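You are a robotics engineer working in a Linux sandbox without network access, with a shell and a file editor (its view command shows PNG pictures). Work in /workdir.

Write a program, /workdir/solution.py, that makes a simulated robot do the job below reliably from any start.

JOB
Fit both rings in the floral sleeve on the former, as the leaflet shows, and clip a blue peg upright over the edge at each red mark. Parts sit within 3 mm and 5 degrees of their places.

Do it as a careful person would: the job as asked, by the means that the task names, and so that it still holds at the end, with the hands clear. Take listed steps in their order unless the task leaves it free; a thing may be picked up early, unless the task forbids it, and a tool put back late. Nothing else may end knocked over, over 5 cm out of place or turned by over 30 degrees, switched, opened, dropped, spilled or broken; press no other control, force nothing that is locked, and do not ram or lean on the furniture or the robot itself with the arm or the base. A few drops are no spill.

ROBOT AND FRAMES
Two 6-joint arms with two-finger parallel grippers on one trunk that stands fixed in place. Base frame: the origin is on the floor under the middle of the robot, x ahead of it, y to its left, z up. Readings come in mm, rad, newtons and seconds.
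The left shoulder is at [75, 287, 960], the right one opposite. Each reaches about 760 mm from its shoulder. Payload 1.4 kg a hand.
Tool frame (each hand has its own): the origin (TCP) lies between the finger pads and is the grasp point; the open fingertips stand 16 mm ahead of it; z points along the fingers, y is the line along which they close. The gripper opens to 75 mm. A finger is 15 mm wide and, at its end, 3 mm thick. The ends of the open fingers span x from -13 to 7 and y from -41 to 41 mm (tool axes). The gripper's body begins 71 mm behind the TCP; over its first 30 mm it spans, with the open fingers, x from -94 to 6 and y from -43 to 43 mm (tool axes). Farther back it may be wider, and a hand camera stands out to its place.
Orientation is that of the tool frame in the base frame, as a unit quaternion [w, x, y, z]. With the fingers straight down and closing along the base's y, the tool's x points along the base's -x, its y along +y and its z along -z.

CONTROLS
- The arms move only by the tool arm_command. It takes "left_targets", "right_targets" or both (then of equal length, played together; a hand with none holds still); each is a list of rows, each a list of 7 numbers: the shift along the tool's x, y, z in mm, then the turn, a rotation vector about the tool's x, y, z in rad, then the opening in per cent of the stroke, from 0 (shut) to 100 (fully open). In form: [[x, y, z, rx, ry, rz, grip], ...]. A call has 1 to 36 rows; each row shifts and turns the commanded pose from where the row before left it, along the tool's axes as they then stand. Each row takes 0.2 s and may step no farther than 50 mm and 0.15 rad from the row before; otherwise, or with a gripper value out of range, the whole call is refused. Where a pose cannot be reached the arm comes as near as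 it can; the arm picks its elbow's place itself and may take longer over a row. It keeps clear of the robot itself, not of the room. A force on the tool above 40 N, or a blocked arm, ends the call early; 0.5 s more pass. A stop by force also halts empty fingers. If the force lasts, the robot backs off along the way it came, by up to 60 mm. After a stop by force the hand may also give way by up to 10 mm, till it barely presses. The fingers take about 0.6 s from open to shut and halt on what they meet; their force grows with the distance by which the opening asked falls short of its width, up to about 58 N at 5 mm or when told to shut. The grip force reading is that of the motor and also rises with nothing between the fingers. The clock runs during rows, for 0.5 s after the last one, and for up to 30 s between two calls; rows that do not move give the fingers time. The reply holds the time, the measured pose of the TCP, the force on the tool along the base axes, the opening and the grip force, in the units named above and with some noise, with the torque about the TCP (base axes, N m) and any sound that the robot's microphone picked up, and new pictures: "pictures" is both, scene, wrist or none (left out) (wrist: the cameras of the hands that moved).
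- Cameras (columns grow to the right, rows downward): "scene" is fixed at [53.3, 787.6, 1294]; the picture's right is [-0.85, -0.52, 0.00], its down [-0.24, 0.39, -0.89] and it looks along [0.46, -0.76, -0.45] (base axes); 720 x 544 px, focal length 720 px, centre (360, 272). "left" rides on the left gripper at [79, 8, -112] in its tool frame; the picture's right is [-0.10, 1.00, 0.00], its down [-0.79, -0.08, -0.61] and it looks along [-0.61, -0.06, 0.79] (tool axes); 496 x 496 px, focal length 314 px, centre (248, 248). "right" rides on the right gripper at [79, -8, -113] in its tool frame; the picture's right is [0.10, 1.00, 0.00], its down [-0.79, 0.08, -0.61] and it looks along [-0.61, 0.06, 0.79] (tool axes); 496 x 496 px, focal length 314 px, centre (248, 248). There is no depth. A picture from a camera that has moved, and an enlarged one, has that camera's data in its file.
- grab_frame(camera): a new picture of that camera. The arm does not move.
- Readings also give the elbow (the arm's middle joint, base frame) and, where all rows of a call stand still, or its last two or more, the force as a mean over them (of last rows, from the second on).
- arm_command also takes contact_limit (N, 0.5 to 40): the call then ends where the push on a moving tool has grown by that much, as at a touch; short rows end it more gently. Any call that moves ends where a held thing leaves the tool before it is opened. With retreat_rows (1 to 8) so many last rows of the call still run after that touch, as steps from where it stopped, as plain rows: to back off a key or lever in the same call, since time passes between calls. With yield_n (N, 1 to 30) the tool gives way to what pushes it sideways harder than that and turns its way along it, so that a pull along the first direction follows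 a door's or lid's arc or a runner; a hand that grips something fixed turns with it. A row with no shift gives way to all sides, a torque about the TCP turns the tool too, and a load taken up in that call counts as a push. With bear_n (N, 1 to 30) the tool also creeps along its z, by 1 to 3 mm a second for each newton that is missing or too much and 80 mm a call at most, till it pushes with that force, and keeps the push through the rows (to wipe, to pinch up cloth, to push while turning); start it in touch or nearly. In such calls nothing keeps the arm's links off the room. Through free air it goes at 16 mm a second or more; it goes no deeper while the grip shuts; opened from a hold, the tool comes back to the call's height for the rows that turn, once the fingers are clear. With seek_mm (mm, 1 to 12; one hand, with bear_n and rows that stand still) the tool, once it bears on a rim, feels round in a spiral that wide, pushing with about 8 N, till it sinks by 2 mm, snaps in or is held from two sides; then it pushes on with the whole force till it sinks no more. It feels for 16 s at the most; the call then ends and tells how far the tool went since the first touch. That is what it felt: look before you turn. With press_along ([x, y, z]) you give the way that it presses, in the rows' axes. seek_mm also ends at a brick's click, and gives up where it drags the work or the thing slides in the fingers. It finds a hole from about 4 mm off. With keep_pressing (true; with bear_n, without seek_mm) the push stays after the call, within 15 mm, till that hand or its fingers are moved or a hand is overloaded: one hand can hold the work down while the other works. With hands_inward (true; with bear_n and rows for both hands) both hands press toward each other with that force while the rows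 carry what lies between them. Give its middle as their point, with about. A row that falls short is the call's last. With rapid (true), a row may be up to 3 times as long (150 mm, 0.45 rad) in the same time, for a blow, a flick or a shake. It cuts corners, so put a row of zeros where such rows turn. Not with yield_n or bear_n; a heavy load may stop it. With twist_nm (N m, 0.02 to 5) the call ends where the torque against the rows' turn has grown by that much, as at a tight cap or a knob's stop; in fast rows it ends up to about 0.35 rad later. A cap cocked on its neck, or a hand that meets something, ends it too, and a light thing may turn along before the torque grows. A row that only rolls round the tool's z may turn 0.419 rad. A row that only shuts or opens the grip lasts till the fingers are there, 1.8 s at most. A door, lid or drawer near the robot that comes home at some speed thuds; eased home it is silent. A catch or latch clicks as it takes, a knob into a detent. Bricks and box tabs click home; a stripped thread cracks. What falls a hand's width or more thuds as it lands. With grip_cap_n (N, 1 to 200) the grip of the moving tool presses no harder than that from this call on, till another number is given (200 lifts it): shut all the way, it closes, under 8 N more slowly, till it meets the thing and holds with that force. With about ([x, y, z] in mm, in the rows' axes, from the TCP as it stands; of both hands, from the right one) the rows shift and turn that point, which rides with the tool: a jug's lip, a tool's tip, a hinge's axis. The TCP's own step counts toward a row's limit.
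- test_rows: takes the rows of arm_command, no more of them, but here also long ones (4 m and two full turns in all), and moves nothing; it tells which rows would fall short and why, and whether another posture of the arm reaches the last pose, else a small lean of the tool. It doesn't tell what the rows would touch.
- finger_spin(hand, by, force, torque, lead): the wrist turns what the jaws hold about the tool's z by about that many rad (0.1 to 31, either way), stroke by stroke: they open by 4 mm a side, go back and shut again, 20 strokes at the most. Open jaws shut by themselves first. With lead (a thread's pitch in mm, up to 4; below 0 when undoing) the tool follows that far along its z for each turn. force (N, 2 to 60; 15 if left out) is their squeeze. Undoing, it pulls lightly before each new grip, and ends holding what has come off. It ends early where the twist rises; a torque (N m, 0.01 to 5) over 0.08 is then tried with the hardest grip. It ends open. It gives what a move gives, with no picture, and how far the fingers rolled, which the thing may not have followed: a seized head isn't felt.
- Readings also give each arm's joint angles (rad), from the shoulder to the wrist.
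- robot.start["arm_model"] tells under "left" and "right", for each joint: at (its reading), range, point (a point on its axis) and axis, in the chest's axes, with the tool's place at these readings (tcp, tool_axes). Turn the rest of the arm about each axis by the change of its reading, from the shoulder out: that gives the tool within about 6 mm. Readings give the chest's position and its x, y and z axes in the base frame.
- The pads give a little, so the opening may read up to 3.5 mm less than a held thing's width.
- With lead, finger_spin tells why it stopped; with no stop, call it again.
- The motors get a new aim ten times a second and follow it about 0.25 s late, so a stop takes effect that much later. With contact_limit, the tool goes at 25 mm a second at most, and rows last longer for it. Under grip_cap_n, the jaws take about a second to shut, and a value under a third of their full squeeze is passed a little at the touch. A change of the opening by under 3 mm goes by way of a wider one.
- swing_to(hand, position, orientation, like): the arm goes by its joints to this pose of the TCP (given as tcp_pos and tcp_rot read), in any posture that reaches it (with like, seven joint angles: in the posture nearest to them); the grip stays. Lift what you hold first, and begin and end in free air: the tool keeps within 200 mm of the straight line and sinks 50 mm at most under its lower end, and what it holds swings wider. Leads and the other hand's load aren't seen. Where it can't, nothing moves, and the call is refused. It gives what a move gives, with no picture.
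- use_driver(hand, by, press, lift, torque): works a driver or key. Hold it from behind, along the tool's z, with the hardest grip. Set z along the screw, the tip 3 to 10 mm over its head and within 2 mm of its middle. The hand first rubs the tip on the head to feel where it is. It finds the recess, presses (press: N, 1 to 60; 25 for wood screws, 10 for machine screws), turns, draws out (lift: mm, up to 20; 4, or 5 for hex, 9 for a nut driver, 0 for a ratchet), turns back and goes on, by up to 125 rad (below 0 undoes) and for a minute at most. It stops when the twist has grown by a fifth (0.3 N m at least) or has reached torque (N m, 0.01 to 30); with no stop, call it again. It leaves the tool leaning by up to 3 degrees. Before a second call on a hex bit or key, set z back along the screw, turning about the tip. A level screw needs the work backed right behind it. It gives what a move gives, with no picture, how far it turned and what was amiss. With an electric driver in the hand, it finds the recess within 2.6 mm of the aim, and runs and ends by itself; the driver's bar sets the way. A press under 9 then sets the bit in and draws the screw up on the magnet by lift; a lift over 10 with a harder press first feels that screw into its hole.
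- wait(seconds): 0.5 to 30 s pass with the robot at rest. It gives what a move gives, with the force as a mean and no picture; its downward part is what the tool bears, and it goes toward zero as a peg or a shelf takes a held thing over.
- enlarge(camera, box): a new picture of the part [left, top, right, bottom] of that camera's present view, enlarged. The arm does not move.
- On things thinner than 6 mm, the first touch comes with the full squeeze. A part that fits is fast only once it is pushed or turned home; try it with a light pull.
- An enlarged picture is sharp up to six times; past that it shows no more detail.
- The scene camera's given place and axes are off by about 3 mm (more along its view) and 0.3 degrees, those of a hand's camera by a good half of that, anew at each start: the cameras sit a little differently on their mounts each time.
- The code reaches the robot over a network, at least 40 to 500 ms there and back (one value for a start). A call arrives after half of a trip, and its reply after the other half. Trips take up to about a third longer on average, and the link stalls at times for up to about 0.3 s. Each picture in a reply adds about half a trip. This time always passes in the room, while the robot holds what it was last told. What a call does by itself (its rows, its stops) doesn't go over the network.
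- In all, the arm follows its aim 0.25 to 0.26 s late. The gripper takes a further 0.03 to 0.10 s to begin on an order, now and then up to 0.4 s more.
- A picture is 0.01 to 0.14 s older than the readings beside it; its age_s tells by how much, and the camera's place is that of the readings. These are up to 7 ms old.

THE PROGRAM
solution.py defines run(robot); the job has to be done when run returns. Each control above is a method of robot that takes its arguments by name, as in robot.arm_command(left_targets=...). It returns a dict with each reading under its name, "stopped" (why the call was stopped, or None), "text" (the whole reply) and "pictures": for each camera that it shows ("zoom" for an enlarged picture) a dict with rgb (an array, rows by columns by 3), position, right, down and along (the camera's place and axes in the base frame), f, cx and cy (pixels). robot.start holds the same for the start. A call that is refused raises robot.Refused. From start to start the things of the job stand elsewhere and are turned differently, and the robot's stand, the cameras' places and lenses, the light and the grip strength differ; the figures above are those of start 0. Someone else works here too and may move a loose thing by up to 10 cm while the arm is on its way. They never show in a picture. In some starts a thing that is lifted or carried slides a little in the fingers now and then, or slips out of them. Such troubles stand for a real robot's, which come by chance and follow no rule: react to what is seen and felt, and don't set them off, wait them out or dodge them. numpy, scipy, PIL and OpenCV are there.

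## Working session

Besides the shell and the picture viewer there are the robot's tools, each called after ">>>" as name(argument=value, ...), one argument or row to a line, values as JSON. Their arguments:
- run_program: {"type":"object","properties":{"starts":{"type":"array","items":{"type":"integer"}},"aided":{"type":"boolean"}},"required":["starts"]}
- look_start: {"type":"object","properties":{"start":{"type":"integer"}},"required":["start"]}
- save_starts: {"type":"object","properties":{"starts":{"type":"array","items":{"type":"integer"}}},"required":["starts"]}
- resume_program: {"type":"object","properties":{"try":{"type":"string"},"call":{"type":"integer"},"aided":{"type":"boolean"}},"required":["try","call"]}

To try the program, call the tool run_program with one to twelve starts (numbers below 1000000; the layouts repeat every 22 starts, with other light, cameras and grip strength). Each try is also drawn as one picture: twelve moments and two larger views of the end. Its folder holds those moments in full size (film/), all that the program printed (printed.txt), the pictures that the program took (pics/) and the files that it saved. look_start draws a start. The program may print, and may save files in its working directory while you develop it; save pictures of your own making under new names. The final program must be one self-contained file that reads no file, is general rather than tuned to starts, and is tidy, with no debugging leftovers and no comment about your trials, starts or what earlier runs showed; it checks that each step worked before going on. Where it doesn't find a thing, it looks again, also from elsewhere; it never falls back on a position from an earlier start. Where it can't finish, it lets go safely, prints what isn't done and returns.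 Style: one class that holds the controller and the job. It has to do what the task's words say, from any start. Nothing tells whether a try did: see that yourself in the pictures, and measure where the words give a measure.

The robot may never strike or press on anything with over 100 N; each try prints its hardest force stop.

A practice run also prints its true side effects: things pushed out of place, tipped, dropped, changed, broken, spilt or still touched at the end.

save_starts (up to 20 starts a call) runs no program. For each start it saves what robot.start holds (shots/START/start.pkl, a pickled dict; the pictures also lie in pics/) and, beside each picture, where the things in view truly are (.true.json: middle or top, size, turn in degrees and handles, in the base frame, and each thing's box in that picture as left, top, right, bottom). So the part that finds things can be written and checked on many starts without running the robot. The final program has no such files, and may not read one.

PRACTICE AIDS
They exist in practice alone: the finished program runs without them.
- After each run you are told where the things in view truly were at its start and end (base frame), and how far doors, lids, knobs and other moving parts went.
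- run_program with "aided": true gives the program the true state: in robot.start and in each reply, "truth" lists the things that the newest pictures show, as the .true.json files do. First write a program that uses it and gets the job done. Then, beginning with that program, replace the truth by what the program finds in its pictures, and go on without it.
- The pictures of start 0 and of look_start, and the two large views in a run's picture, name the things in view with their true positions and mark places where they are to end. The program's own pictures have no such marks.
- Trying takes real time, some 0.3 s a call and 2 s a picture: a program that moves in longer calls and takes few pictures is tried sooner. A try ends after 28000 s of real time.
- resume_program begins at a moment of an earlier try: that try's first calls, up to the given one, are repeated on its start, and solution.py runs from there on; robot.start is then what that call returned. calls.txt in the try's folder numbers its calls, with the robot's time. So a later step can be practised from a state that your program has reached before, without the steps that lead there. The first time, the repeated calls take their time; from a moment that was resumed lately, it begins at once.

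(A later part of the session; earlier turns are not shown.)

>>> run_program(
  starts=[75,20,21,201,207,212,221,231,244,269,293,326],
)

```text
start 75: the program ran to its end; ended at 681 s after 550 calls; force stops 0; side effects: none; picture: runs/056_start75/film.png
truly, at the start (base frame, mm): plain ring middle [479.0, 235.0, 767.0], turned -90.0 degrees; floral sleeve middle [584.0, 80.0, 807.0], turned -90.0 degrees; spoked ring middle [579.0, -350.0, 773.0], turned -90.0 degrees; blue peg middle [412.0, -246.0, 806.0], turned 0.0 degrees; blue peg middle [412.0, -277.0, 806.0], turned 0.0 degrees; blue peg middle [412.0, -308.0, 806.0], turned 0.0 degrees; blue peg middle [412.0, -339.0, 806.0], turned 0.0 degrees; blue peg middle [412.0, -370.0, 806.0], turned 0.0 degrees; blue peg middle [412.0, -401.0, 806.0], turned 0.0 degrees; blue peg middle [412.0, -432.0, 806.0], turned 0.0 degrees; blue peg middle [412.0, -463.0, 806.0], turned 0.0 degrees; blue peg middle [412.0, -494.0, 806.0], turned 0.0 degrees; blue peg lever middle [404.0, -494.0, 803.0], turned to 9.7 degrees (shut 0.0, open 15.0); blue peg lever middle [404.0, -246.0, 803.0], turned to 9.7 degrees (shut 0.0, open 15.0); blue peg lever middle [404.0, -463.0, 803.0], turned to 9.7 degrees (shut 0.0, open 15.0); blue peg lever middle [404.0, -432.0, 803.0], turned to 9.7 degrees (shut 0.0, open 15.0)
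truly, at the end (base frame, mm): floral sleeve middle [585.0, -108.0, 830.0], turned -120.0 degrees; spoked ring middle [585.0, -109.0, 888.0], turned -90.0 degrees; blue peg middle [525.0, -58.0, 906.0], turned 61.0 degrees; blue peg middle [571.0, -32.0, 905.0], turned 52.0 degrees; blue peg middle [624.0, -41.0, 906.0], turned 22.0 degrees; blue peg middle [658.0, -82.0, 905.0], turned 88.0 degrees; blue peg middle [658.0, -136.0, 906.0], turned 46.0 degrees; blue peg middle [624.0, -176.0, 906.0], turned 19.0 degrees; blue peg middle [571.0, -185.0, 906.0], turned 4.0 degrees; blue peg middle [526.0, -160.0, 905.0], turned -36.0 degrees; blue peg middle [507.0, -110.0, 904.0], turned -87.0 degrees; blue peg lever middle [573.0, -39.0, 903.0], turned to 12.9 degrees (shut 0.0, open 15.0); blue peg lever middle [531.0, -63.0, 903.0], turned to 12.5 degrees (shut 0.0, open 15.0); blue peg lever middle [620.0, -48.0, 903.0], turned to 11.8 degrees (shut 0.0, open 15.0); blue peg lever middle [532.0, -155.0, 902.0], turned to 11.3 degrees (shut 0.0, open 15.0); blue peg lever middle [515.0, -110.0, 901.0], turned to 12.8 degrees (shut 0.0, open 15.0)
truly, parts that move: blue peg lever turns from 0 (shut) to 15 (open) degrees: 9.7 at the start, 9.5 to 9.7 on the way, 9.5 at the end; blue peg lever turns from 0 (shut) to 15 (open) degrees: 9.7 at the start, 9.5 to 9.7 on the way, 9.5 at the end; blue peg lever turns from 0 (shut) to 15 (open) degrees: 9.7 at the start, 9.5 to 9.7 on the way, 9.5 at the end; blue peg lever turns from 0 (shut) to 15 (open) degrees: 9.7 at the start, 9.5 to 9.7 on the way, 9.5 at the end; blue peg lever turns from 0 (shut) to 15 (open) degrees: 9.7 at the start, 9.5 to 9.7 on the way, 9.5 at the end; blue peg lever turns from 0 (shut) to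 15 (open) degrees: 9.7 at the start, 9.6 to 9.7 on the way, 9.6 at the end; blue peg lever turns from 0 (shut) to 15 (open) degrees: 9.7 at the start, 9.5 to 9.7 on the way, 9.5 at the end; blue peg lever turns from 0 (shut) to 15 (open) degrees: 9.7 at the start, 9.6 to 9.7 on the way, 9.6 at the end
Done.

start 20: the program ran to its end; ended at 777 s after 587 calls; force stops 0; side effects: none; picture: runs/056_start20/film.png
truly, at the start (base frame, mm): plain ring middle [579.0, 385.0, 767.0], turned -90.0 degrees; floral sleeve middle [684.0, 230.0, 807.0], turned -90.0 degrees; spoked ring middle [679.0, -200.0, 773.0], turned -90.0 degrees; blue peg middle [512.0, -127.0, 806.0], turned 0.0 degrees; blue peg middle [512.0, -158.0, 806.0], turned 0.0 degrees; blue peg middle [512.0, -189.0, 806.0], turned 0.0 degrees; blue peg middle [512.0, -220.0, 806.0], turned 0.0 degrees; blue peg middle [512.0, -251.0, 806.0], turned 0.0 degrees; blue peg middle [512.0, -313.0, 806.0], turned 0.0 degrees; blue peg middle [512.0, -344.0, 806.0], turned 0.0 degrees; blue peg lever middle [504.0, -344.0, 803.0], turned to 9.7 degrees (shut 0.0, open 15.0); blue peg lever middle [504.0, -313.0, 803.0], turned to 9.7 degrees (shut 0.0, open 15.0); blue peg lever middle [504.0, -96.0, 803.0], turned to 9.7 degrees (shut 0.0, open 15.0); blue peg lever middle [504.0, -282.0, 803.0], turned to 9.7 degrees (shut 0.0, open 15.0); blue peg lever middle [504.0, -127.0, 803.0], turned to 9.7 degrees (shut 0.0, open 15.0); blue peg lever middle [504.0, -251.0, 803.0], turned to 9.7 degrees (shut 0.0, open 15.0)
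truly, at the end (base frame, mm): floral sleeve middle [683.0, 41.0, 830.0], turned -130.0 degrees; spoked ring middle [683.0, 40.0, 888.0], turned -92.0 degrees; blue peg middle [622.0, -9.0, 908.0], turned 132.0 degrees; blue peg middle [755.0, 9.0, 907.0], turned 71.0 degrees; blue peg middle [672.0, 118.0, 905.0], turned 73.0 degrees; blue peg middle [624.0, 92.0, 905.0], turned 59.0 degrees; blue peg middle [723.0, 107.0, 908.0], turned -24.0 degrees; blue peg middle [757.0, 65.0, 907.0], turned -66.0 degrees; blue peg middle [720.0, -29.0, 907.0], turned -156.0 degrees; blue peg middle [667.0, -36.0, 906.0], turned 168.0 degrees; blue peg middle [605.0, 41.0, 907.0], turned 95.0 degrees; blue peg lever middle [630.0, 87.0, 902.0], turned to 12.2 degrees (shut 0.0, open 15.0); blue peg lever middle [673.0, 110.0, 902.0], turned to 12.2 degrees (shut 0.0, open 15.0); blue peg lever middle [613.0, 41.0, 904.0], turned to 11.1 degrees (shut 0.0, open 15.0); blue peg lever middle [719.0, 101.0, 905.0], turned to 10.6 degrees (shut 0.0, open 15.0); blue peg lever middle [628.0, -4.0, 905.0], turned to 10.6 degrees (shut 0.0, open 15.0)
truly, parts that move: blue peg lever turns from 0 (shut) to 15 (open) degrees: 9.7 at the start, 9.6 to 9.7 on the way, 9.6 at the end; blue peg lever turns from 0 (shut) to 15 (open) degrees: 9.7 at the start, 9.6 to 9.7 on the way, 9.6 at the end; blue peg lever turns from 0 (shut) to 15 (open) degrees: 9.7 at the start, 9.5 to 9.7 on the way, 9.5 at the end; blue peg lever turns from 0 (shut) to 15 (open) degrees: 9.7 at the start, 9.5 to 9.7 on the way, 9.5 at the end; blue peg lever turns from 0 (shut) to 15 (open) degrees: 9.7 at the start, 9.5 to 9.7 on the way, 9.5 at the end; blue peg lever turns from 0 (shut) to 15 (open) degrees: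 9.7 at the start, 9.5 to 9.7 on the way, 9.5 at the end; blue peg lever turns from 0 (shut) to 15 (open) degrees: 9.7 at the start, 9.5 to 9.7 on the way, 9.5 at the end; blue peg lever turns from 0 (shut) to 15 (open) degrees: 9.7 at the start, 9.5 to 9.7 on the way, 9.5 at the end
press: an arm was stopped: stopped in row 10 (right hand): the arm was blocked (hand on something outside); the commanded pose is now the measured one
Not done: the peg at mark 6 sits amiss.

start 21: the program ran to its end; ended at 1063 s after 604 calls; force stops 0; side effects: none; picture: runs/056_start21/film.png
truly, at the start (base frame, mm): plain ring middle [479.0, 235.0, 767.0], turned -90.0 degrees; floral sleeve middle [584.0, 80.0, 807.0], turned -90.0 degrees; spoked ring middle [579.0, -350.0, 773.0], turned -90.0 degrees; blue peg middle [412.0, -246.0, 806.0], turned 0.0 degrees; blue peg middle [412.0, -277.0, 806.0], turned 0.0 degrees; blue peg middle [412.0, -308.0, 806.0], turned 0.0 degrees; blue peg middle [412.0, -339.0, 806.0], turned 0.0 degrees; blue peg middle [412.0, -432.0, 806.0], turned 0.0 degrees; blue peg middle [412.0, -463.0, 806.0], turned 0.0 degrees; blue peg middle [412.0, -494.0, 806.0], turned 0.0 degrees; blue peg lever middle [404.0, -494.0, 803.0], turned to 9.7 degrees (shut 0.0, open 15.0); blue peg lever middle [404.0, -463.0, 803.0], turned to 9.7 degrees (shut 0.0, open 15.0); blue peg lever middle [404.0, -432.0, 803.0], turned to 9.7 degrees (shut 0.0, open 15.0); blue peg lever middle [404.0, -401.0, 803.0], turned to 9.7 degrees (shut 0.0, open 15.0); blue peg lever middle [404.0, -370.0, 803.0], turned to 9.7 degrees (shut 0.0, open 15.0); blue peg lever middle [404.0, -246.0, 803.0], turned to 9.7 degrees (shut 0.0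, open 15.0)
truly, at the end (base frame, mm): floral sleeve middle [584.0, -108.0, 830.0], turned -130.0 degrees; spoked ring middle [584.0, -109.0, 888.0], turned -90.0 degrees; blue peg middle [524.0, -159.0, 908.0], turned 121.0 degrees; blue peg middle [657.0, -136.0, 907.0], turned -96.0 degrees; blue peg middle [571.0, -32.0, 906.0], turned 85.0 degrees; blue peg middle [525.0, -58.0, 906.0], turned 58.0 degrees; blue peg middle [625.0, -43.0, 906.0], turned 19.0 degrees; blue peg middle [658.0, -84.0, 908.0], turned -52.0 degrees; blue peg middle [622.0, -177.0, 907.0], turned -153.0 degrees; blue peg middle [570.0, -186.0, 907.0], turned 161.0 degrees; blue peg middle [506.0, -108.0, 909.0], turned 85.0 degrees; blue peg lever middle [572.0, -40.0, 903.0], turned to 12.0 degrees (shut 0.0, open 15.0); blue peg lever middle [531.0, -63.0, 903.0], turned to 12.3 degrees (shut 0.0, open 15.0); blue peg lever middle [530.0, -154.0, 905.0], turned to 10.7 degrees (shut 0.0, open 15.0); blue peg lever middle [571.0, -178.0, 905.0], turned to 9.9 degrees (shut 0.0, open 15.0); blue peg lever middle [513.0, -108.0, 907.0], turned to 10.7 degrees (shut 0.0, open 15.0)
truly, parts that move: blue peg lever turns from 0 (shut) to 15 (open) degrees: 9.7 at the start, 9.5 to 9.7 on the way, 9.5 at the end; blue peg lever turns from 0 (shut) to 15 (open) degrees: 9.7 at the start, 9.5 to 9.7 on the way, 9.5 at the end; blue peg lever turns from 0 (shut) to 15 (open) degrees: 9.7 at the start, 9.5 to 9.7 on the way, 9.5 at the end; blue peg lever turns from 0 (shut) to 15 (open) degrees: 9.7 at the start, 9.5 to 9.7 on the way, 9.5 at the end; blue peg lever turns from 0 (shut) to 15 (open) degrees: 9.7 at the start, 9.5 to 9.7 on the way, 9.5 at the end; blue peg lever turns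 from 0 (shut) to 15 (open) degrees: 9.7 at the start, 9.5 to 9.7 on the way, 9.5 at the end; blue peg lever turns from 0 (shut) to 15 (open) degrees: 9.7 at the start, 9.5 to 9.7 on the way, 9.5 at the end; blue peg lever turns from 0 (shut) to 15 (open) degrees: 9.7 at the start, 9.5 to 9.7 on the way, 9.5 at the end
Not done: the peg at mark 5 sits amiss.

start 201: the program ran to its end; ended at 802 s after 588 calls; force stops 0; side effects: none; picture: runs/056_start201/film.png
truly, at the start (base frame, mm): plain ring middle [429.0, 235.0, 767.0], turned -90.0 degrees; floral sleeve middle [534.0, 80.0, 807.0], turned -90.0 degrees; spoked ring middle [529.0, -350.0, 773.0], turned -90.0 degrees; blue peg middle [362.0, -246.0, 806.0], turned 0.0 degrees; blue peg middle [362.0, -277.0, 806.0], turned 0.0 degrees; blue peg middle [362.0, -308.0, 806.0], turned 0.0 degrees; blue peg middle [362.0, -339.0, 806.0], turned 0.0 degrees; blue peg middle [362.0, -370.0, 806.0], turned 0.0 degrees; blue peg middle [362.0, -401.0, 806.0], turned 0.0 degrees; blue peg middle [362.0, -432.0, 806.0], turned 0.0 degrees; blue peg middle [362.0, -463.0, 806.0], turned 0.0 degrees; blue peg middle [362.0, -494.0, 806.0], turned 0.0 degrees; blue peg lever middle [354.0, -494.0, 803.0], turned to 9.7 degrees (shut 0.0, open 15.0); blue peg lever middle [354.0, -463.0, 803.0], turned to 9.7 degrees (shut 0.0, open 15.0); blue peg lever middle [354.0, -432.0, 803.0], turned to 9.7 degrees (shut 0.0, open 15.0); blue peg lever middle [354.0, -401.0, 803.0], turned to 9.7 degrees (shut 0.0, open 15.0)
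truly, at the end (base frame, mm): floral sleeve middle [534.0, -108.0, 830.0], turned -130.0 degrees; spoked ring middle [534.0, -109.0, 888.0], turned -90.0 degrees; blue peg middle [474.0, -159.0, 906.0], turned 112.0 degrees; blue peg middle [607.0, -136.0, 905.0], turned 40.0 degrees; blue peg middle [522.0, -32.0, 906.0], turned 143.0 degrees; blue peg middle [473.0, -59.0, 905.0], turned 51.0 degrees; blue peg middle [573.0, -42.0, 907.0], turned 22.0 degrees; blue peg middle [607.0, -82.0, 906.0], turned -43.0 degrees; blue peg middle [572.0, -177.0, 906.0], turned -137.0 degrees; blue peg middle [520.0, -186.0, 907.0], turned 166.0 degrees; blue peg middle [455.0, -109.0, 907.0], turned 81.0 degrees; blue peg lever middle [523.0, -39.0, 903.0], turned to 12.6 degrees (shut 0.0, open 15.0); blue peg lever middle [480.0, -64.0, 903.0], turned to 13.0 degrees (shut 0.0, open 15.0); blue peg lever middle [570.0, -49.0, 904.0], turned to 11.1 degrees (shut 0.0, open 15.0); blue peg lever middle [480.0, -154.0, 903.0], turned to 11.2 degrees (shut 0.0, open 15.0); blue peg lever middle [522.0, -178.0, 904.0], turned to 9.6 degrees (shut 0.0, open 15.0)
truly, parts that move: blue peg lever turns from 0 (shut) to 15 (open) degrees: 9.7 at the start, 9.5 to 9.7 on the way, 9.5 at the end; blue peg lever turns from 0 (shut) to 15 (open) degrees: 9.7 at the start, 9.5 to 9.7 on the way, 9.5 at the end; blue peg lever turns from 0 (shut) to 15 (open) degrees: 9.7 at the start, 9.5 to 9.7 on the way, 9.5 at the end; blue peg lever turns from 0 (shut) to 15 (open) degrees: 9.7 at the start, 9.5 to 9.7 on the way, 9.5 at the end; blue peg lever turns from 0 (shut) to 15 (open) degrees: 9.7 at the start, 9.5 to 9.7 on the way, 9.5 at the end; blue peg lever turns from 0 (shut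) to 15 (open) degrees: 9.7 at the start, 9.5 to 9.7 on the way, 9.5 at the end; blue peg lever turns from 0 (shut) to 15 (open) degrees: 9.7 at the start, 9.5 to 9.7 on the way, 9.5 at the end; blue peg lever turns from 0 (shut) to 15 (open) degrees: 9.7 at the start, 9.5 to 9.7 on the way, 9.5 at the end
Done.

start 207: the program ran to its end; ended at 733 s after 565 calls; force stops 0; side effects: none; picture: runs/056_start207/film.png
truly, at the start (base frame, mm): plain ring middle [479.0, 235.0, 767.0], turned -90.0 degrees; floral sleeve middle [584.0, 80.0, 807.0], turned -90.0 degrees; spoked ring middle [579.0, -350.0, 773.0], turned -90.0 degrees; blue peg middle [412.0, -246.0, 806.0], turned 0.0 degrees; blue peg middle [412.0, -277.0, 806.0], turned 0.0 degrees; blue peg middle [412.0, -308.0, 806.0], turned 0.0 degrees; blue peg middle [412.0, -339.0, 806.0], turned 0.0 degrees; blue peg middle [412.0, -370.0, 806.0], turned 0.0 degrees; blue peg middle [412.0, -401.0, 806.0], turned 0.0 degrees; blue peg middle [412.0, -432.0, 806.0], turned 0.0 degrees; blue peg middle [412.0, -463.0, 806.0], turned 0.0 degrees; blue peg middle [412.0, -494.0, 806.0], turned 0.0 degrees; blue peg lever middle [404.0, -494.0, 803.0], turned to 9.7 degrees (shut 0.0, open 15.0); blue peg lever middle [404.0, -463.0, 803.0], turned to 9.7 degrees (shut 0.0, open 15.0); blue peg lever middle [404.0, -432.0, 803.0], turned to 9.7 degrees (shut 0.0, open 15.0); blue peg lever middle [404.0, -401.0, 803.0], turned to 9.7 degrees (shut 0.0, open 15.0)
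truly, at the end (base frame, mm): floral sleeve middle [585.0, -108.0, 830.0], turned -130.0 degrees; spoked ring middle [585.0, -109.0, 888.0], turned -91.0 degrees; blue peg middle [525.0, -58.0, 905.0], turned 50.0 degrees; blue peg middle [572.0, -31.0, 906.0], turned 85.0 degrees; blue peg middle [626.0, -42.0, 907.0], turned 27.0 degrees; blue peg middle [658.0, -83.0, 906.0], turned 2.0 degrees; blue peg middle [657.0, -137.0, 905.0], turned 3.0 degrees; blue peg middle [623.0, -176.0, 903.0], turned -138.0 degrees; blue peg middle [571.0, -185.0, 904.0], turned 162.0 degrees; blue peg middle [524.0, -158.0, 907.0], turned 119.0 degrees; blue peg middle [506.0, -108.0, 907.0], turned 80.0 degrees; blue peg lever middle [574.0, -39.0, 903.0], turned to 12.9 degrees (shut 0.0, open 15.0); blue peg lever middle [531.0, -63.0, 903.0], turned to 13.2 degrees (shut 0.0, open 15.0); blue peg lever middle [530.0, -153.0, 904.0], turned to 10.4 degrees (shut 0.0, open 15.0); blue peg lever middle [622.0, -49.0, 904.0], turned to 11.6 degrees (shut 0.0, open 15.0); blue peg lever middle [572.0, -178.0, 901.0], turned to 10.4 degrees (shut 0.0, open 15.0)
truly, parts that move: blue peg lever turns from 0 (shut) to 15 (open) degrees: 9.7 at the start, 9.5 to 9.7 on the way, 9.5 at the end; blue peg lever turns from 0 (shut) to 15 (open) degrees: 9.7 at the start, 9.5 to 9.7 on the way, 9.5 at the end; blue peg lever turns from 0 (shut) to 15 (open) degrees: 9.7 at the start, 9.5 to 9.7 on the way, 9.5 at the end; blue peg lever turns from 0 (shut) to 15 (open) degrees: 9.7 at the start, 9.5 to 9.7 on the way, 9.5 at the end; blue peg lever turns from 0 (shut) to 15 (open) degrees: 9.7 at the start, 9.5 to 9.7 on the way, 9.5 at the end; blue peg lever turns from 0 (shut)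 to 15 (open) degrees: 9.7 at the start, 9.5 to 9.7 on the way, 9.5 at the end; blue peg lever turns from 0 (shut) to 15 (open) degrees: 9.7 at the start, 9.5 to 9.7 on the way, 9.5 at the end; blue peg lever turns from 0 (shut) to 15 (open) degrees: 9.7 at the start, 9.5 to 9.7 on the way, 9.5 at the end
Done.

start 212: the program ran to its end; ended at 766 s after 571 calls; force stops 0; side effects: none; picture: runs/056_start212/film.png
truly, at the start (base frame, mm): plain ring middle [579.0, 235.0, 767.0], turned -90.0 degrees; floral sleeve middle [684.0, 80.0, 807.0], turned -90.0 degrees; spoked ring middle [679.0, -350.0, 773.0], turned -90.0 degrees; blue peg middle [512.0, -246.0, 806.0], turned 0.0 degrees; blue peg middle [512.0, -277.0, 806.0], turned 0.0 degrees; blue peg middle [512.0, -308.0, 806.0], turned 0.0 degrees; blue peg middle [512.0, -339.0, 806.0], turned 0.0 degrees; blue peg middle [512.0, -370.0, 806.0], turned 0.0 degrees; blue peg middle [512.0, -401.0, 806.0], turned 0.0 degrees; blue peg middle [512.0, -432.0, 806.0], turned 0.0 degrees; blue peg middle [512.0, -463.0, 806.0], turned 0.0 degrees; blue peg middle [512.0, -494.0, 806.0], turned 0.0 degrees; blue peg lever middle [504.0, -494.0, 803.0], turned to 9.7 degrees (shut 0.0, open 15.0); blue peg lever middle [504.0, -463.0, 803.0], turned to 9.7 degrees (shut 0.0, open 15.0); blue peg lever middle [504.0, -432.0, 803.0], turned to 9.7 degrees (shut 0.0, open 15.0); blue peg lever middle [504.0, -246.0, 803.0], turned to 9.7 degrees (shut 0.0, open 15.0)
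truly, at the end (base frame, mm): floral sleeve middle [686.0, -108.0, 830.0], turned -127.0 degrees; spoked ring middle [685.0, -109.0, 888.0], turned -86.0 degrees; blue peg middle [621.0, -64.0, 906.0], turned 68.0 degrees; blue peg middle [665.0, -33.0, 905.0], turned 99.0 degrees; blue peg middle [718.0, -38.0, 907.0], turned 94.0 degrees; blue peg middle [756.0, -76.0, 907.0], turned 79.0 degrees; blue peg middle [761.0, -129.0, 905.0], turned 63.0 degrees; blue peg middle [730.0, -173.0, 906.0], turned 63.0 degrees; blue peg middle [678.0, -187.0, 906.0], turned 23.0 degrees; blue peg middle [630.0, -165.0, 904.0], turned -9.0 degrees; blue peg middle [607.0, -116.0, 905.0], turned -82.0 degrees; blue peg lever middle [628.0, -68.0, 904.0], turned to 11.8 degrees (shut 0.0, open 15.0); blue peg lever middle [667.0, -41.0, 903.0], turned to 12.8 degrees (shut 0.0, open 15.0); blue peg lever middle [636.0, -159.0, 901.0], turned to 11.4 degrees (shut 0.0, open 15.0); blue peg lever middle [679.0, -179.0, 903.0], turned to 10.2 degrees (shut 0.0, open 15.0); blue peg lever middle [615.0, -116.0, 902.0], turned to 12.1 degrees (shut 0.0, open 15.0)
truly, parts that move: blue peg lever turns from 0 (shut) to 15 (open) degrees: 9.7 at the start, 9.5 to 9.7 on the way, 9.5 at the end; blue peg lever turns from 0 (shut) to 15 (open) degrees: 9.7 at the start, 9.5 to 9.7 on the way, 9.5 at the end; blue peg lever turns from 0 (shut) to 15 (open) degrees: 9.7 at the start, 9.5 to 9.7 on the way, 9.5 at the end; blue peg lever turns from 0 (shut) to 15 (open) degrees: 9.7 at the start, 9.5 to 9.7 on the way, 9.5 at the end; blue peg lever turns from 0 (shut) to 15 (open) degrees: 9.7 at the start, 9.5 to 9.7 on the way, 9.5 at the end; blue peg lever turns from 0 (shut)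 to 15 (open) degrees: 9.7 at the start, 9.6 to 9.7 on the way, 9.6 at the end; blue peg lever turns from 0 (shut) to 15 (open) degrees: 9.7 at the start, 9.5 to 9.7 on the way, 9.5 at the end; blue peg lever turns from 0 (shut) to 15 (open) degrees: 9.7 at the start, 9.6 to 9.7 on the way, 9.6 at the end
Not done: the sleeve is not in its place.

start 221: the program ran to its end; ended at 804 s after 526 calls; force stops 0; side effects: none; picture: runs/056_start221/film.png
truly, at the start (base frame, mm): plain ring middle [579.0, 285.0, 767.0], turned -90.0 degrees; floral sleeve middle [684.0, 130.0, 807.0], turned -90.0 degrees; spoked ring middle [679.0, -300.0, 773.0], turned -90.0 degrees; blue peg middle [512.0, -196.0, 806.0], turned 0.0 degrees; blue peg middle [512.0, -227.0, 806.0], turned 0.0 degrees; blue peg middle [512.0, -258.0, 806.0], turned 0.0 degrees; blue peg middle [512.0, -289.0, 806.0], turned 0.0 degrees; blue peg middle [512.0, -320.0, 806.0], turned 0.0 degrees; blue peg middle [512.0, -351.0, 806.0], turned 0.0 degrees; blue peg middle [512.0, -382.0, 806.0], turned 0.0 degrees; blue peg middle [512.0, -413.0, 806.0], turned 0.0 degrees; blue peg middle [512.0, -444.0, 806.0], turned 0.0 degrees; blue peg lever middle [504.0, -444.0, 803.0], turned to 9.7 degrees (shut 0.0, open 15.0); blue peg lever middle [504.0, -413.0, 803.0], turned to 9.7 degrees (shut 0.0, open 15.0); blue peg lever middle [504.0, -382.0, 803.0], turned to 9.7 degrees (shut 0.0, open 15.0); blue peg lever middle [504.0, -351.0, 803.0], turned to 9.7 degrees (shut 0.0, open 15.0)
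truly, at the end (base frame, mm): floral sleeve middle [684.0, -58.0, 830.0], turned -125.0 degrees; spoked ring middle [684.0, -59.0, 888.0], turned -86.0 degrees; blue peg middle [621.0, -13.0, 905.0], turned 79.0 degrees; blue peg middle [666.0, 17.0, 905.0], turned 52.0 degrees; blue peg middle [719.0, 11.0, 906.0], turned 33.0 degrees; blue peg middle [756.0, -28.0, 906.0], turned -32.0 degrees; blue peg middle [759.0, -81.0, 905.0], turned -76.0 degrees; blue peg middle [727.0, -124.0, 905.0], turned -144.0 degrees; blue peg middle [676.0, -136.0, 906.0], turned 170.0 degrees; blue peg middle [628.0, -113.0, 905.0], turned 125.0 degrees; blue peg middle [606.0, -65.0, 906.0], turned 98.0 degrees; blue peg lever middle [627.0, -18.0, 903.0], turned to 12.8 degrees (shut 0.0, open 15.0); blue peg lever middle [668.0, 10.0, 902.0], turned to 13.1 degrees (shut 0.0, open 15.0); blue peg lever middle [633.0, -107.0, 902.0], turned to 11.5 degrees (shut 0.0, open 15.0); blue peg lever middle [677.0, -129.0, 904.0], turned to 10.1 degrees (shut 0.0, open 15.0); blue peg lever middle [614.0, -64.0, 904.0], turned to 12.0 degrees (shut 0.0, open 15.0)
truly, parts that move: blue peg lever turns from 0 (shut) to 15 (open) degrees: 9.7 at the start, 9.5 to 9.7 on the way, 9.5 at the end; blue peg lever turns from 0 (shut) to 15 (open) degrees: 9.7 at the start, 9.5 to 9.7 on the way, 9.5 at the end; blue peg lever turns from 0 (shut) to 15 (open) degrees: 9.7 at the start, 9.5 to 9.7 on the way, 9.5 at the end; blue peg lever turns from 0 (shut) to 15 (open) degrees: 9.7 at the start, 9.5 to 9.7 on the way, 9.5 at the end; blue peg lever turns from 0 (shut) to 15 (open) degrees: 9.7 at the start, 9.5 to 9.7 on the way, 9.5 at the end; blue peg lever turns from 0 (shut) to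 15 (open) degrees: 9.7 at the start, 9.5 to 9.7 on the way, 9.5 at the end; blue peg lever turns from 0 (shut) to 15 (open) degrees: 9.7 at the start, 9.5 to 9.7 on the way, 9.5 at the end; blue peg lever turns from 0 (shut) to 15 (open) degrees: 9.7 at the start, 9.5 to 9.7 on the way, 9.5 at the end
turn_former: the fingers do not get down beside the post
Done.

start 231: the program ran to its end; ended at 765 s after 563 calls; force stops 0; side effects: none; picture: runs/056_start231/film.png
truly, at the start (base frame, mm): plain ring middle [579.0, 385.0, 767.0], turned -90.0 degrees; floral sleeve middle [684.0, 230.0, 807.0], turned -90.0 degrees; spoked ring middle [679.0, -200.0, 773.0], turned -90.0 degrees; blue peg middle [512.0, -96.0, 806.0], turned 0.0 degrees; blue peg middle [512.0, -127.0, 806.0], turned 0.0 degrees; blue peg middle [512.0, -158.0, 806.0], turned 0.0 degrees; blue peg middle [512.0, -189.0, 806.0], turned 0.0 degrees; blue peg middle [512.0, -220.0, 806.0], turned 0.0 degrees; blue peg middle [512.0, -251.0, 806.0], turned 0.0 degrees; blue peg middle [512.0, -282.0, 806.0], turned 0.0 degrees; blue peg middle [512.0, -313.0, 806.0], turned 0.0 degrees; blue peg middle [512.0, -344.0, 806.0], turned 0.0 degrees; blue peg lever middle [504.0, -344.0, 803.0], turned to 9.7 degrees (shut 0.0, open 15.0); blue peg lever middle [504.0, -96.0, 803.0], turned to 9.7 degrees (shut 0.0, open 15.0); blue peg lever middle [504.0, -313.0, 803.0], turned to 9.7 degrees (shut 0.0, open 15.0); blue peg lever middle [504.0, -282.0, 803.0], turned to 9.7 degrees (shut 0.0, open 15.0)
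truly, at the end (base frame, mm): floral sleeve middle [684.0, 41.0, 830.0], turned -132.0 degrees; spoked ring middle [684.0, 40.0, 888.0], turned -92.0 degrees; blue peg middle [623.0, -9.0, 905.0], turned -43.0 degrees; blue peg middle [756.0, 11.0, 906.0], turned 61.0 degrees; blue peg middle [674.0, 118.0, 907.0], turned 174.0 degrees; blue peg middle [625.0, 92.0, 906.0], turned 59.0 degrees; blue peg middle [724.0, 107.0, 906.0], turned 75.0 degrees; blue peg middle [757.0, 66.0, 907.0], turned 19.0 degrees; blue peg middle [722.0, -27.0, 905.0], turned -146.0 degrees; blue peg middle [670.0, -36.0, 906.0], turned 8.0 degrees; blue peg middle [605.0, 41.0, 905.0], turned -77.0 degrees; blue peg lever middle [631.0, 86.0, 904.0], turned to 12.4 degrees (shut 0.0, open 15.0); blue peg lever middle [675.0, 110.0, 904.0], turned to 11.7 degrees (shut 0.0, open 15.0); blue peg lever middle [613.0, 41.0, 903.0], turned to 12.5 degrees (shut 0.0, open 15.0); blue peg lever middle [720.0, 100.0, 903.0], turned to 11.5 degrees (shut 0.0, open 15.0); blue peg lever middle [629.0, -4.0, 903.0], turned to 11.4 degrees (shut 0.0, open 15.0)
truly, parts that move: blue peg lever turns from 0 (shut) to 15 (open) degrees: 9.7 at the start, 9.6 to 9.7 on the way, 9.6 at the end; blue peg lever turns from 0 (shut) to 15 (open) degrees: 9.7 at the start, 9.5 to 9.7 on the way, 9.5 at the end; blue peg lever turns from 0 (shut) to 15 (open) degrees: 9.7 at the start, 9.6 to 9.7 on the way, 9.6 at the end; blue peg lever turns from 0 (shut) to 15 (open) degrees: 9.7 at the start, 9.5 to 9.7 on the way, 9.5 at the end; blue peg lever turns from 0 (shut) to 15 (open) degrees: 9.7 at the start, 9.6 to 9.7 on the way, 9.6 at the end; blue peg lever turns from 0 (shut) to 15 (open) degrees: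 9.7 at the start, 9.5 to 9.7 on the way, 9.5 at the end; blue peg lever turns from 0 (shut) to 15 (open) degrees: 9.7 at the start, 9.5 to 9.7 on the way, 9.5 at the end; blue peg lever turns from 0 (shut) to 15 (open) degrees: 9.7 at the start, 9.5 to 9.7 on the way, 9.5 at the end
press: an arm was stopped: stopped in row 12 (right hand): the arm was blocked (hand on something outside); the commanded pose is now the measured one
Done.

start 244: the program ran to its end; ended at 897 s after 519 calls; force stops 0; side effects: none; picture: runs/056_start244/film.png
truly, at the start (base frame, mm): plain ring middle [529.0, 335.0, 767.0], turned -90.0 degrees; floral sleeve middle [634.0, 180.0, 807.0], turned -90.0 degrees; spoked ring middle [629.0, -250.0, 773.0], turned -90.0 degrees; blue peg middle [462.0, -146.0, 806.0], turned 0.0 degrees; blue peg middle [462.0, -177.0, 806.0], turned 0.0 degrees; blue peg middle [462.0, -208.0, 806.0], turned 0.0 degrees; blue peg middle [462.0, -239.0, 806.0], turned 0.0 degrees; blue peg middle [462.0, -270.0, 806.0], turned 0.0 degrees; blue peg middle [462.0, -301.0, 806.0], turned 0.0 degrees; blue peg middle [462.0, -332.0, 806.0], turned 0.0 degrees; blue peg middle [462.0, -363.0, 806.0], turned 0.0 degrees; blue peg middle [462.0, -394.0, 806.0], turned 0.0 degrees; blue peg lever middle [454.0, -394.0, 803.0], turned to 9.7 degrees (shut 0.0, open 15.0); blue peg lever middle [454.0, -363.0, 803.0], turned to 9.7 degrees (shut 0.0, open 15.0); blue peg lever middle [454.0, -332.0, 803.0], turned to 9.7 degrees (shut 0.0, open 15.0); blue peg lever middle [454.0, -146.0, 803.0], turned to 9.7 degrees (shut 0.0, open 15.0)
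truly, at the end (base frame, mm): plain ring middle [635.0, -9.0, 775.0], turned -150.0 degrees; floral sleeve middle [635.0, -9.0, 830.0], turned -130.0 degrees; spoked ring middle [635.0, -10.0, 888.0], turned -90.0 degrees; blue peg middle [575.0, -60.0, 904.0], turned 90.0 degrees; blue peg middle [707.0, -36.0, 903.0], turned 46.0 degrees; blue peg middle [621.0, 68.0, 905.0], turned 165.0 degrees; blue peg middle [575.0, 41.0, 905.0], turned 55.0 degrees; blue peg middle [673.0, 58.0, 905.0], turned 34.0 degrees; blue peg middle [708.0, 16.0, 906.0], turned -19.0 degrees; blue peg middle [673.0, -77.0, 905.0], turned -124.0 degrees; blue peg middle [621.0, -86.0, 905.0], turned 156.0 degrees; blue peg middle [556.0, -11.0, 904.0], turned 82.0 degrees; blue peg lever middle [581.0, 36.0, 903.0], turned to 12.9 degrees (shut 0.0, open 15.0); blue peg lever middle [623.0, 60.0, 903.0], turned to 12.9 degrees (shut 0.0, open 15.0); blue peg lever middle [564.0, -11.0, 902.0], turned to 12.5 degrees (shut 0.0, open 15.0); blue peg lever middle [622.0, -78.0, 902.0], turned to 9.9 degrees (shut 0.0, open 15.0)
truly, parts that move: blue peg lever turns from 0 (shut) to 15 (open) degrees: 9.7 at the start, 9.5 to 9.7 on the way, 9.5 at the end; blue peg lever turns from 0 (shut) to 15 (open) degrees: 9.7 at the start, 9.5 to 9.7 on the way, 9.5 at the end; blue peg lever turns from 0 (shut) to 15 (open) degrees: 9.7 at the start, 9.5 to 9.7 on the way, 9.5 at the end; blue peg lever turns from 0 (shut) to 15 (open) degrees: 9.7 at the start, 9.5 to 9.7 on the way, 9.5 at the end; blue peg lever turns from 0 (shut) to 15 (open) degrees: 9.7 at the start, 9.5 to 9.7 on the way, 9.5 at the end; blue peg lever turns from 0 (shut) to 15 (open) degrees: 9.7 at the start, 9.5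 to 9.7 on the way, 9.5 at the end; blue peg lever turns from 0 (shut) to 15 (open) degrees: 9.7 at the start, 9.5 to 9.7 on the way, 9.5 at the end; blue peg lever turns from 0 (shut) to 15 (open) degrees: 9.7 at the start, 9.5 to 9.7 on the way, 9.5 at the end
Done.

start 269: the program ran to its end; ended at 775 s after 592 calls; force stops 0; side effects: none; picture: runs/056_start269/film.png
truly, at the start (base frame, mm): plain ring middle [529.0, 285.0, 767.0], turned -90.0 degrees; floral sleeve middle [634.0, 130.0, 807.0], turned -90.0 degrees; spoked ring middle [629.0, -300.0, 773.0], turned -90.0 degrees; blue peg middle [462.0, -196.0, 806.0], turned 0.0 degrees; blue peg middle [462.0, -227.0, 806.0], turned 0.0 degrees; blue peg middle [462.0, -258.0, 806.0], turned 0.0 degrees; blue peg middle [462.0, -289.0, 806.0], turned 0.0 degrees; blue peg middle [462.0, -320.0, 806.0], turned 0.0 degrees; blue peg middle [462.0, -351.0, 806.0], turned 0.0 degrees; blue peg middle [462.0, -413.0, 806.0], turned 0.0 degrees; blue peg middle [462.0, -444.0, 806.0], turned 0.0 degrees; blue peg lever middle [454.0, -444.0, 803.0], turned to 9.7 degrees (shut 0.0, open 15.0); blue peg lever middle [454.0, -413.0, 803.0], turned to 9.7 degrees (shut 0.0, open 15.0); blue peg lever middle [454.0, -382.0, 803.0], turned to 9.7 degrees (shut 0.0, open 15.0); blue peg lever middle [454.0, -351.0, 803.0], turned to 9.7 degrees (shut 0.0, open 15.0); blue peg lever middle [454.0, -196.0, 803.0], turned to 9.7 degrees (shut 0.0, open 15.0)
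truly, at the end (base frame, mm): floral sleeve middle [635.0, -59.0, 830.0], turned -120.0 degrees; spoked ring middle [635.0, -59.0, 888.0], turned -91.0 degrees; blue peg middle [575.0, -109.0, 906.0], turned 120.0 degrees; blue peg middle [707.0, -88.0, 905.0], turned 5.0 degrees; blue peg middle [622.0, 18.0, 905.0], turned 39.0 degrees; blue peg middle [576.0, -8.0, 906.0], turned 52.0 degrees; blue peg middle [675.0, 7.0, 906.0], turned 15.0 degrees; blue peg middle [708.0, -33.0, 906.0], turned -43.0 degrees; blue peg middle [674.0, -126.0, 906.0], turned -144.0 degrees; blue peg middle [621.0, -136.0, 905.0], turned 151.0 degrees; blue peg middle [557.0, -59.0, 905.0], turned 80.0 degrees; blue peg lever middle [582.0, -13.0, 903.0], turned to 11.7 degrees (shut 0.0, open 15.0); blue peg lever middle [623.0, 10.0, 902.0], turned to 12.4 degrees (shut 0.0, open 15.0); blue peg lever middle [581.0, -104.0, 903.0], turned to 10.6 degrees (shut 0.0, open 15.0); blue peg lever middle [623.0, -128.0, 902.0], turned to 10.6 degrees (shut 0.0, open 15.0); blue peg lever middle [565.0, -59.0, 903.0], turned to 11.5 degrees (shut 0.0, open 15.0)
truly, parts that move: blue peg lever turns from 0 (shut) to 15 (open) degrees: 9.7 at the start, 9.5 to 9.7 on the way, 9.5 at the end; blue peg lever turns from 0 (shut) to 15 (open) degrees: 9.7 at the start, 9.5 to 9.7 on the way, 9.5 at the end; blue peg lever turns from 0 (shut) to 15 (open) degrees: 9.7 at the start, 9.5 to 9.7 on the way, 9.5 at the end; blue peg lever turns from 0 (shut) to 15 (open) degrees: 9.7 at the start, 9.5 to 9.7 on the way, 9.5 at the end; blue peg lever turns from 0 (shut) to 15 (open) degrees: 9.7 at the start, 9.5 to 9.7 on the way, 9.5 at the end; blue peg lever turns from 0 (shut) to 15 (open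) degrees: 9.7 at the start, 9.5 to 9.7 on the way, 9.5 at the end; blue peg lever turns from 0 (shut) to 15 (open) degrees: 9.7 at the start, 9.5 to 9.7 on the way, 9.5 at the end; blue peg lever turns from 0 (shut) to 15 (open) degrees: 9.7 at the start, 9.5 to 9.7 on the way, 9.5 at the end
Done.

start 293: the program ran to its end; ended at 852 s after 527 calls; force stops 0; side effects: none; picture: runs/056_start293/film.png
truly, at the start (base frame, mm): plain ring middle [529.0, 385.0, 767.0], turned -90.0 degrees; floral sleeve middle [634.0, 230.0, 807.0], turned -90.0 degrees; spoked ring middle [629.0, -200.0, 773.0], turned -90.0 degrees; blue peg middle [462.0, -96.0, 806.0], turned 0.0 degrees; blue peg middle [462.0, -127.0, 806.0], turned 0.0 degrees; blue peg middle [462.0, -158.0, 806.0], turned 0.0 degrees; blue peg middle [462.0, -189.0, 806.0], turned 0.0 degrees; blue peg middle [462.0, -220.0, 806.0], turned 0.0 degrees; blue peg middle [462.0, -251.0, 806.0], turned 0.0 degrees; blue peg middle [462.0, -282.0, 806.0], turned 0.0 degrees; blue peg middle [462.0, -313.0, 806.0], turned 0.0 degrees; blue peg middle [462.0, -344.0, 806.0], turned 0.0 degrees; blue peg lever middle [454.0, -344.0, 803.0], turned to 9.7 degrees (shut 0.0, open 15.0); blue peg lever middle [454.0, -313.0, 803.0], turned to 9.7 degrees (shut 0.0, open 15.0); blue peg lever middle [454.0, -96.0, 803.0], turned to 9.7 degrees (shut 0.0, open 15.0); blue peg lever middle [454.0, -282.0, 803.0], turned to 9.7 degrees (shut 0.0, open 15.0)
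truly, at the end (base frame, mm): plain ring middle [635.0, 41.0, 775.0], turned -150.0 degrees; floral sleeve middle [635.0, 42.0, 830.0], turned -131.0 degrees; spoked ring middle [635.0, 41.0, 888.0], turned -91.0 degrees; blue peg middle [575.0, -10.0, 904.0], turned 108.0 degrees; blue peg middle [707.0, 13.0, 903.0], turned 43.0 degrees; blue peg middle [622.0, 118.0, 905.0], turned 138.0 degrees; blue peg middle [574.0, 91.0, 904.0], turned 56.0 degrees; blue peg middle [674.0, 108.0, 906.0], turned 24.0 degrees; blue peg middle [708.0, 67.0, 904.0], turned -21.0 degrees; blue peg middle [673.0, -27.0, 905.0], turned -141.0 degrees; blue peg middle [621.0, -36.0, 905.0], turned 148.0 degrees; blue peg middle [556.0, 41.0, 904.0], turned 76.0 degrees; blue peg lever middle [580.0, 86.0, 902.0], turned to 13.4 degrees (shut 0.0, open 15.0); blue peg lever middle [623.0, 110.0, 903.0], turned to 12.5 degrees (shut 0.0, open 15.0); blue peg lever middle [564.0, 41.0, 902.0], turned to 13.0 degrees (shut 0.0, open 15.0); blue peg lever middle [622.0, -28.0, 902.0], turned to 10.6 degrees (shut 0.0, open 15.0)
truly, parts that move: blue peg lever turns from 0 (shut) to 15 (open) degrees: 9.7 at the start, 9.5 to 9.7 on the way, 9.5 at the end; blue peg lever turns from 0 (shut) to 15 (open) degrees: 9.7 at the start, 9.5 to 9.7 on the way, 9.5 at the end; blue peg lever turns from 0 (shut) to 15 (open) degrees: 9.7 at the start, 9.5 to 9.7 on the way, 9.5 at the end; blue peg lever turns from 0 (shut) to 15 (open) degrees: 9.7 at the start, 9.5 to 9.7 on the way, 9.5 at the end; blue peg lever turns from 0 (shut) to 15 (open) degrees: 9.7 at the start, 9.5 to 9.7 on the way, 9.5 at the end; blue peg lever turns from 0 (shut) to 15 (open) degrees: 9.7 at the start, 9.5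 to 9.7 on the way, 9.5 at the end; blue peg lever turns from 0 (shut) to 15 (open) degrees: 9.7 at the start, 9.5 to 9.7 on the way, 9.5 at the end; blue peg lever turns from 0 (shut) to 15 (open) degrees: 9.7 at the start, 9.5 to 9.7 on the way, 9.5 at the end
Done.

start 326: the program ran to its end; ended at 999 s after 611 calls; force stops 0; side effects: none; picture: runs/056_start326/film.png
truly, at the start (base frame, mm): plain ring middle [579.0, 285.0, 767.0], turned -90.0 degrees; floral sleeve middle [754.0, 175.0, 807.0], turned 81.0 degrees; spoked ring middle [679.0, -300.0, 773.0], turned -90.0 degrees; blue peg middle [512.0, -196.0, 806.0], turned 0.0 degrees; blue peg middle [512.0, -227.0, 806.0], turned 0.0 degrees; blue peg middle [512.0, -258.0, 806.0], turned 0.0 degrees; blue peg middle [512.0, -289.0, 806.0], turned 0.0 degrees; blue peg middle [512.0, -320.0, 806.0], turned 0.0 degrees; blue peg middle [512.0, -351.0, 806.0], turned 0.0 degrees; blue peg middle [512.0, -382.0, 806.0], turned 0.0 degrees; blue peg middle [512.0, -413.0, 806.0], turned 0.0 degrees; blue peg middle [512.0, -444.0, 806.0], turned 0.0 degrees; blue peg lever middle [504.0, -444.0, 803.0], turned to 9.7 degrees (shut 0.0, open 15.0); blue peg lever middle [504.0, -413.0, 803.0], turned to 9.7 degrees (shut 0.0, open 15.0); blue peg lever middle [504.0, -382.0, 803.0], turned to 9.7 degrees (shut 0.0, open 15.0); blue peg lever middle [504.0, -351.0, 803.0], turned to 9.7 degrees (shut 0.0, open 15.0)
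truly, at the end (base frame, mm): plain ring middle [685.0, -58.0, 775.0], turned -136.0 degrees; floral sleeve middle [685.0, -58.0, 830.0], turned 44.0 degrees; spoked ring middle [685.0, -59.0, 888.0], turned -86.0 degrees; blue peg middle [620.0, -14.0, 905.0], turned 71.0 degrees; blue peg middle [665.0, 17.0, 906.0], turned 122.0 degrees; blue peg middle [718.0, 12.0, 907.0], turned 92.0 degrees; blue peg middle [755.0, -26.0, 906.0], turned 80.0 degrees; blue peg middle [760.0, -80.0, 905.0], turned 65.0 degrees; blue peg middle [730.0, -122.0, 906.0], turned 80.0 degrees; blue peg middle [679.0, -137.0, 905.0], turned 13.0 degrees; blue peg middle [630.0, -115.0, 906.0], turned -31.0 degrees; blue peg middle [607.0, -67.0, 906.0], turned -74.0 degrees; blue peg lever middle [627.0, -19.0, 903.0], turned to 13.0 degrees (shut 0.0, open 15.0); blue peg lever middle [636.0, -109.0, 903.0], turned to 11.5 degrees (shut 0.0, open 15.0); blue peg lever middle [667.0, 9.0, 903.0], turned to 12.4 degrees (shut 0.0, open 15.0); blue peg lever middle [680.0, -129.0, 903.0], turned to 10.5 degrees (shut 0.0, open 15.0)
truly, parts that move: blue peg lever turns from 0 (shut) to 15 (open) degrees: 9.7 at the start, 9.7 to 9.7 on the way, 9.7 at the end; blue peg lever turns from 0 (shut) to 15 (open) degrees: 9.7 at the start, 9.7 to 9.7 on the way, 9.7 at the end; blue peg lever turns from 0 (shut) to 15 (open) degrees: 9.7 at the start, 9.7 to 9.7 on the way, 9.7 at the end; blue peg lever turns from 0 (shut) to 15 (open) degrees: 9.7 at the start, 9.7 to 9.7 on the way, 9.7 at the end; blue peg lever turns from 0 (shut) to 15 (open) degrees: 9.7 at the start, 9.6 to 9.7 on the way, 9.6 at the end; blue peg lever turns from 0 (shut) to 15 (open) degrees: 9.7 at the start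, 9.7 to 9.7 on the way, 9.7 at the end; blue peg lever turns from 0 (shut) to 15 (open) degrees: 9.7 at the start, 9.6 to 9.7 on the way, 9.6 at the end; blue peg lever turns from 0 (shut) to 15 (open) degrees: 9.7 at the start, 9.5 to 9.7 on the way, 9.5 at the end
Done.
```

```bash
cd /workdir && cmp solution.py final_v1.py && echo same && wc -l solution.py && ls runs | tail -14 && ls runs/056_start21 && cat runs/056_start21/printed.txt && cat runs/056_start20/printed.txt && cat runs/056_start212/printed.txt
```

```text
same
2077 solution.py
055_start97
055_start98
056_start20
056_start201
056_start207
056_start21
056_start212
056_start221
056_start231
056_start244
056_start269
056_start293
056_start326
056_start75
calls.txt
film
film.png
pics
printed.txt
solution.py
Not done: the peg at mark 5 sits amiss.
press: an arm was stopped: stopped in row 10 (right hand): the arm was blocked (hand on something outside); the commanded pose is now the measured one
Not done: the peg at mark 6 sits amiss.
Not done: the sleeve is not in its place.
```

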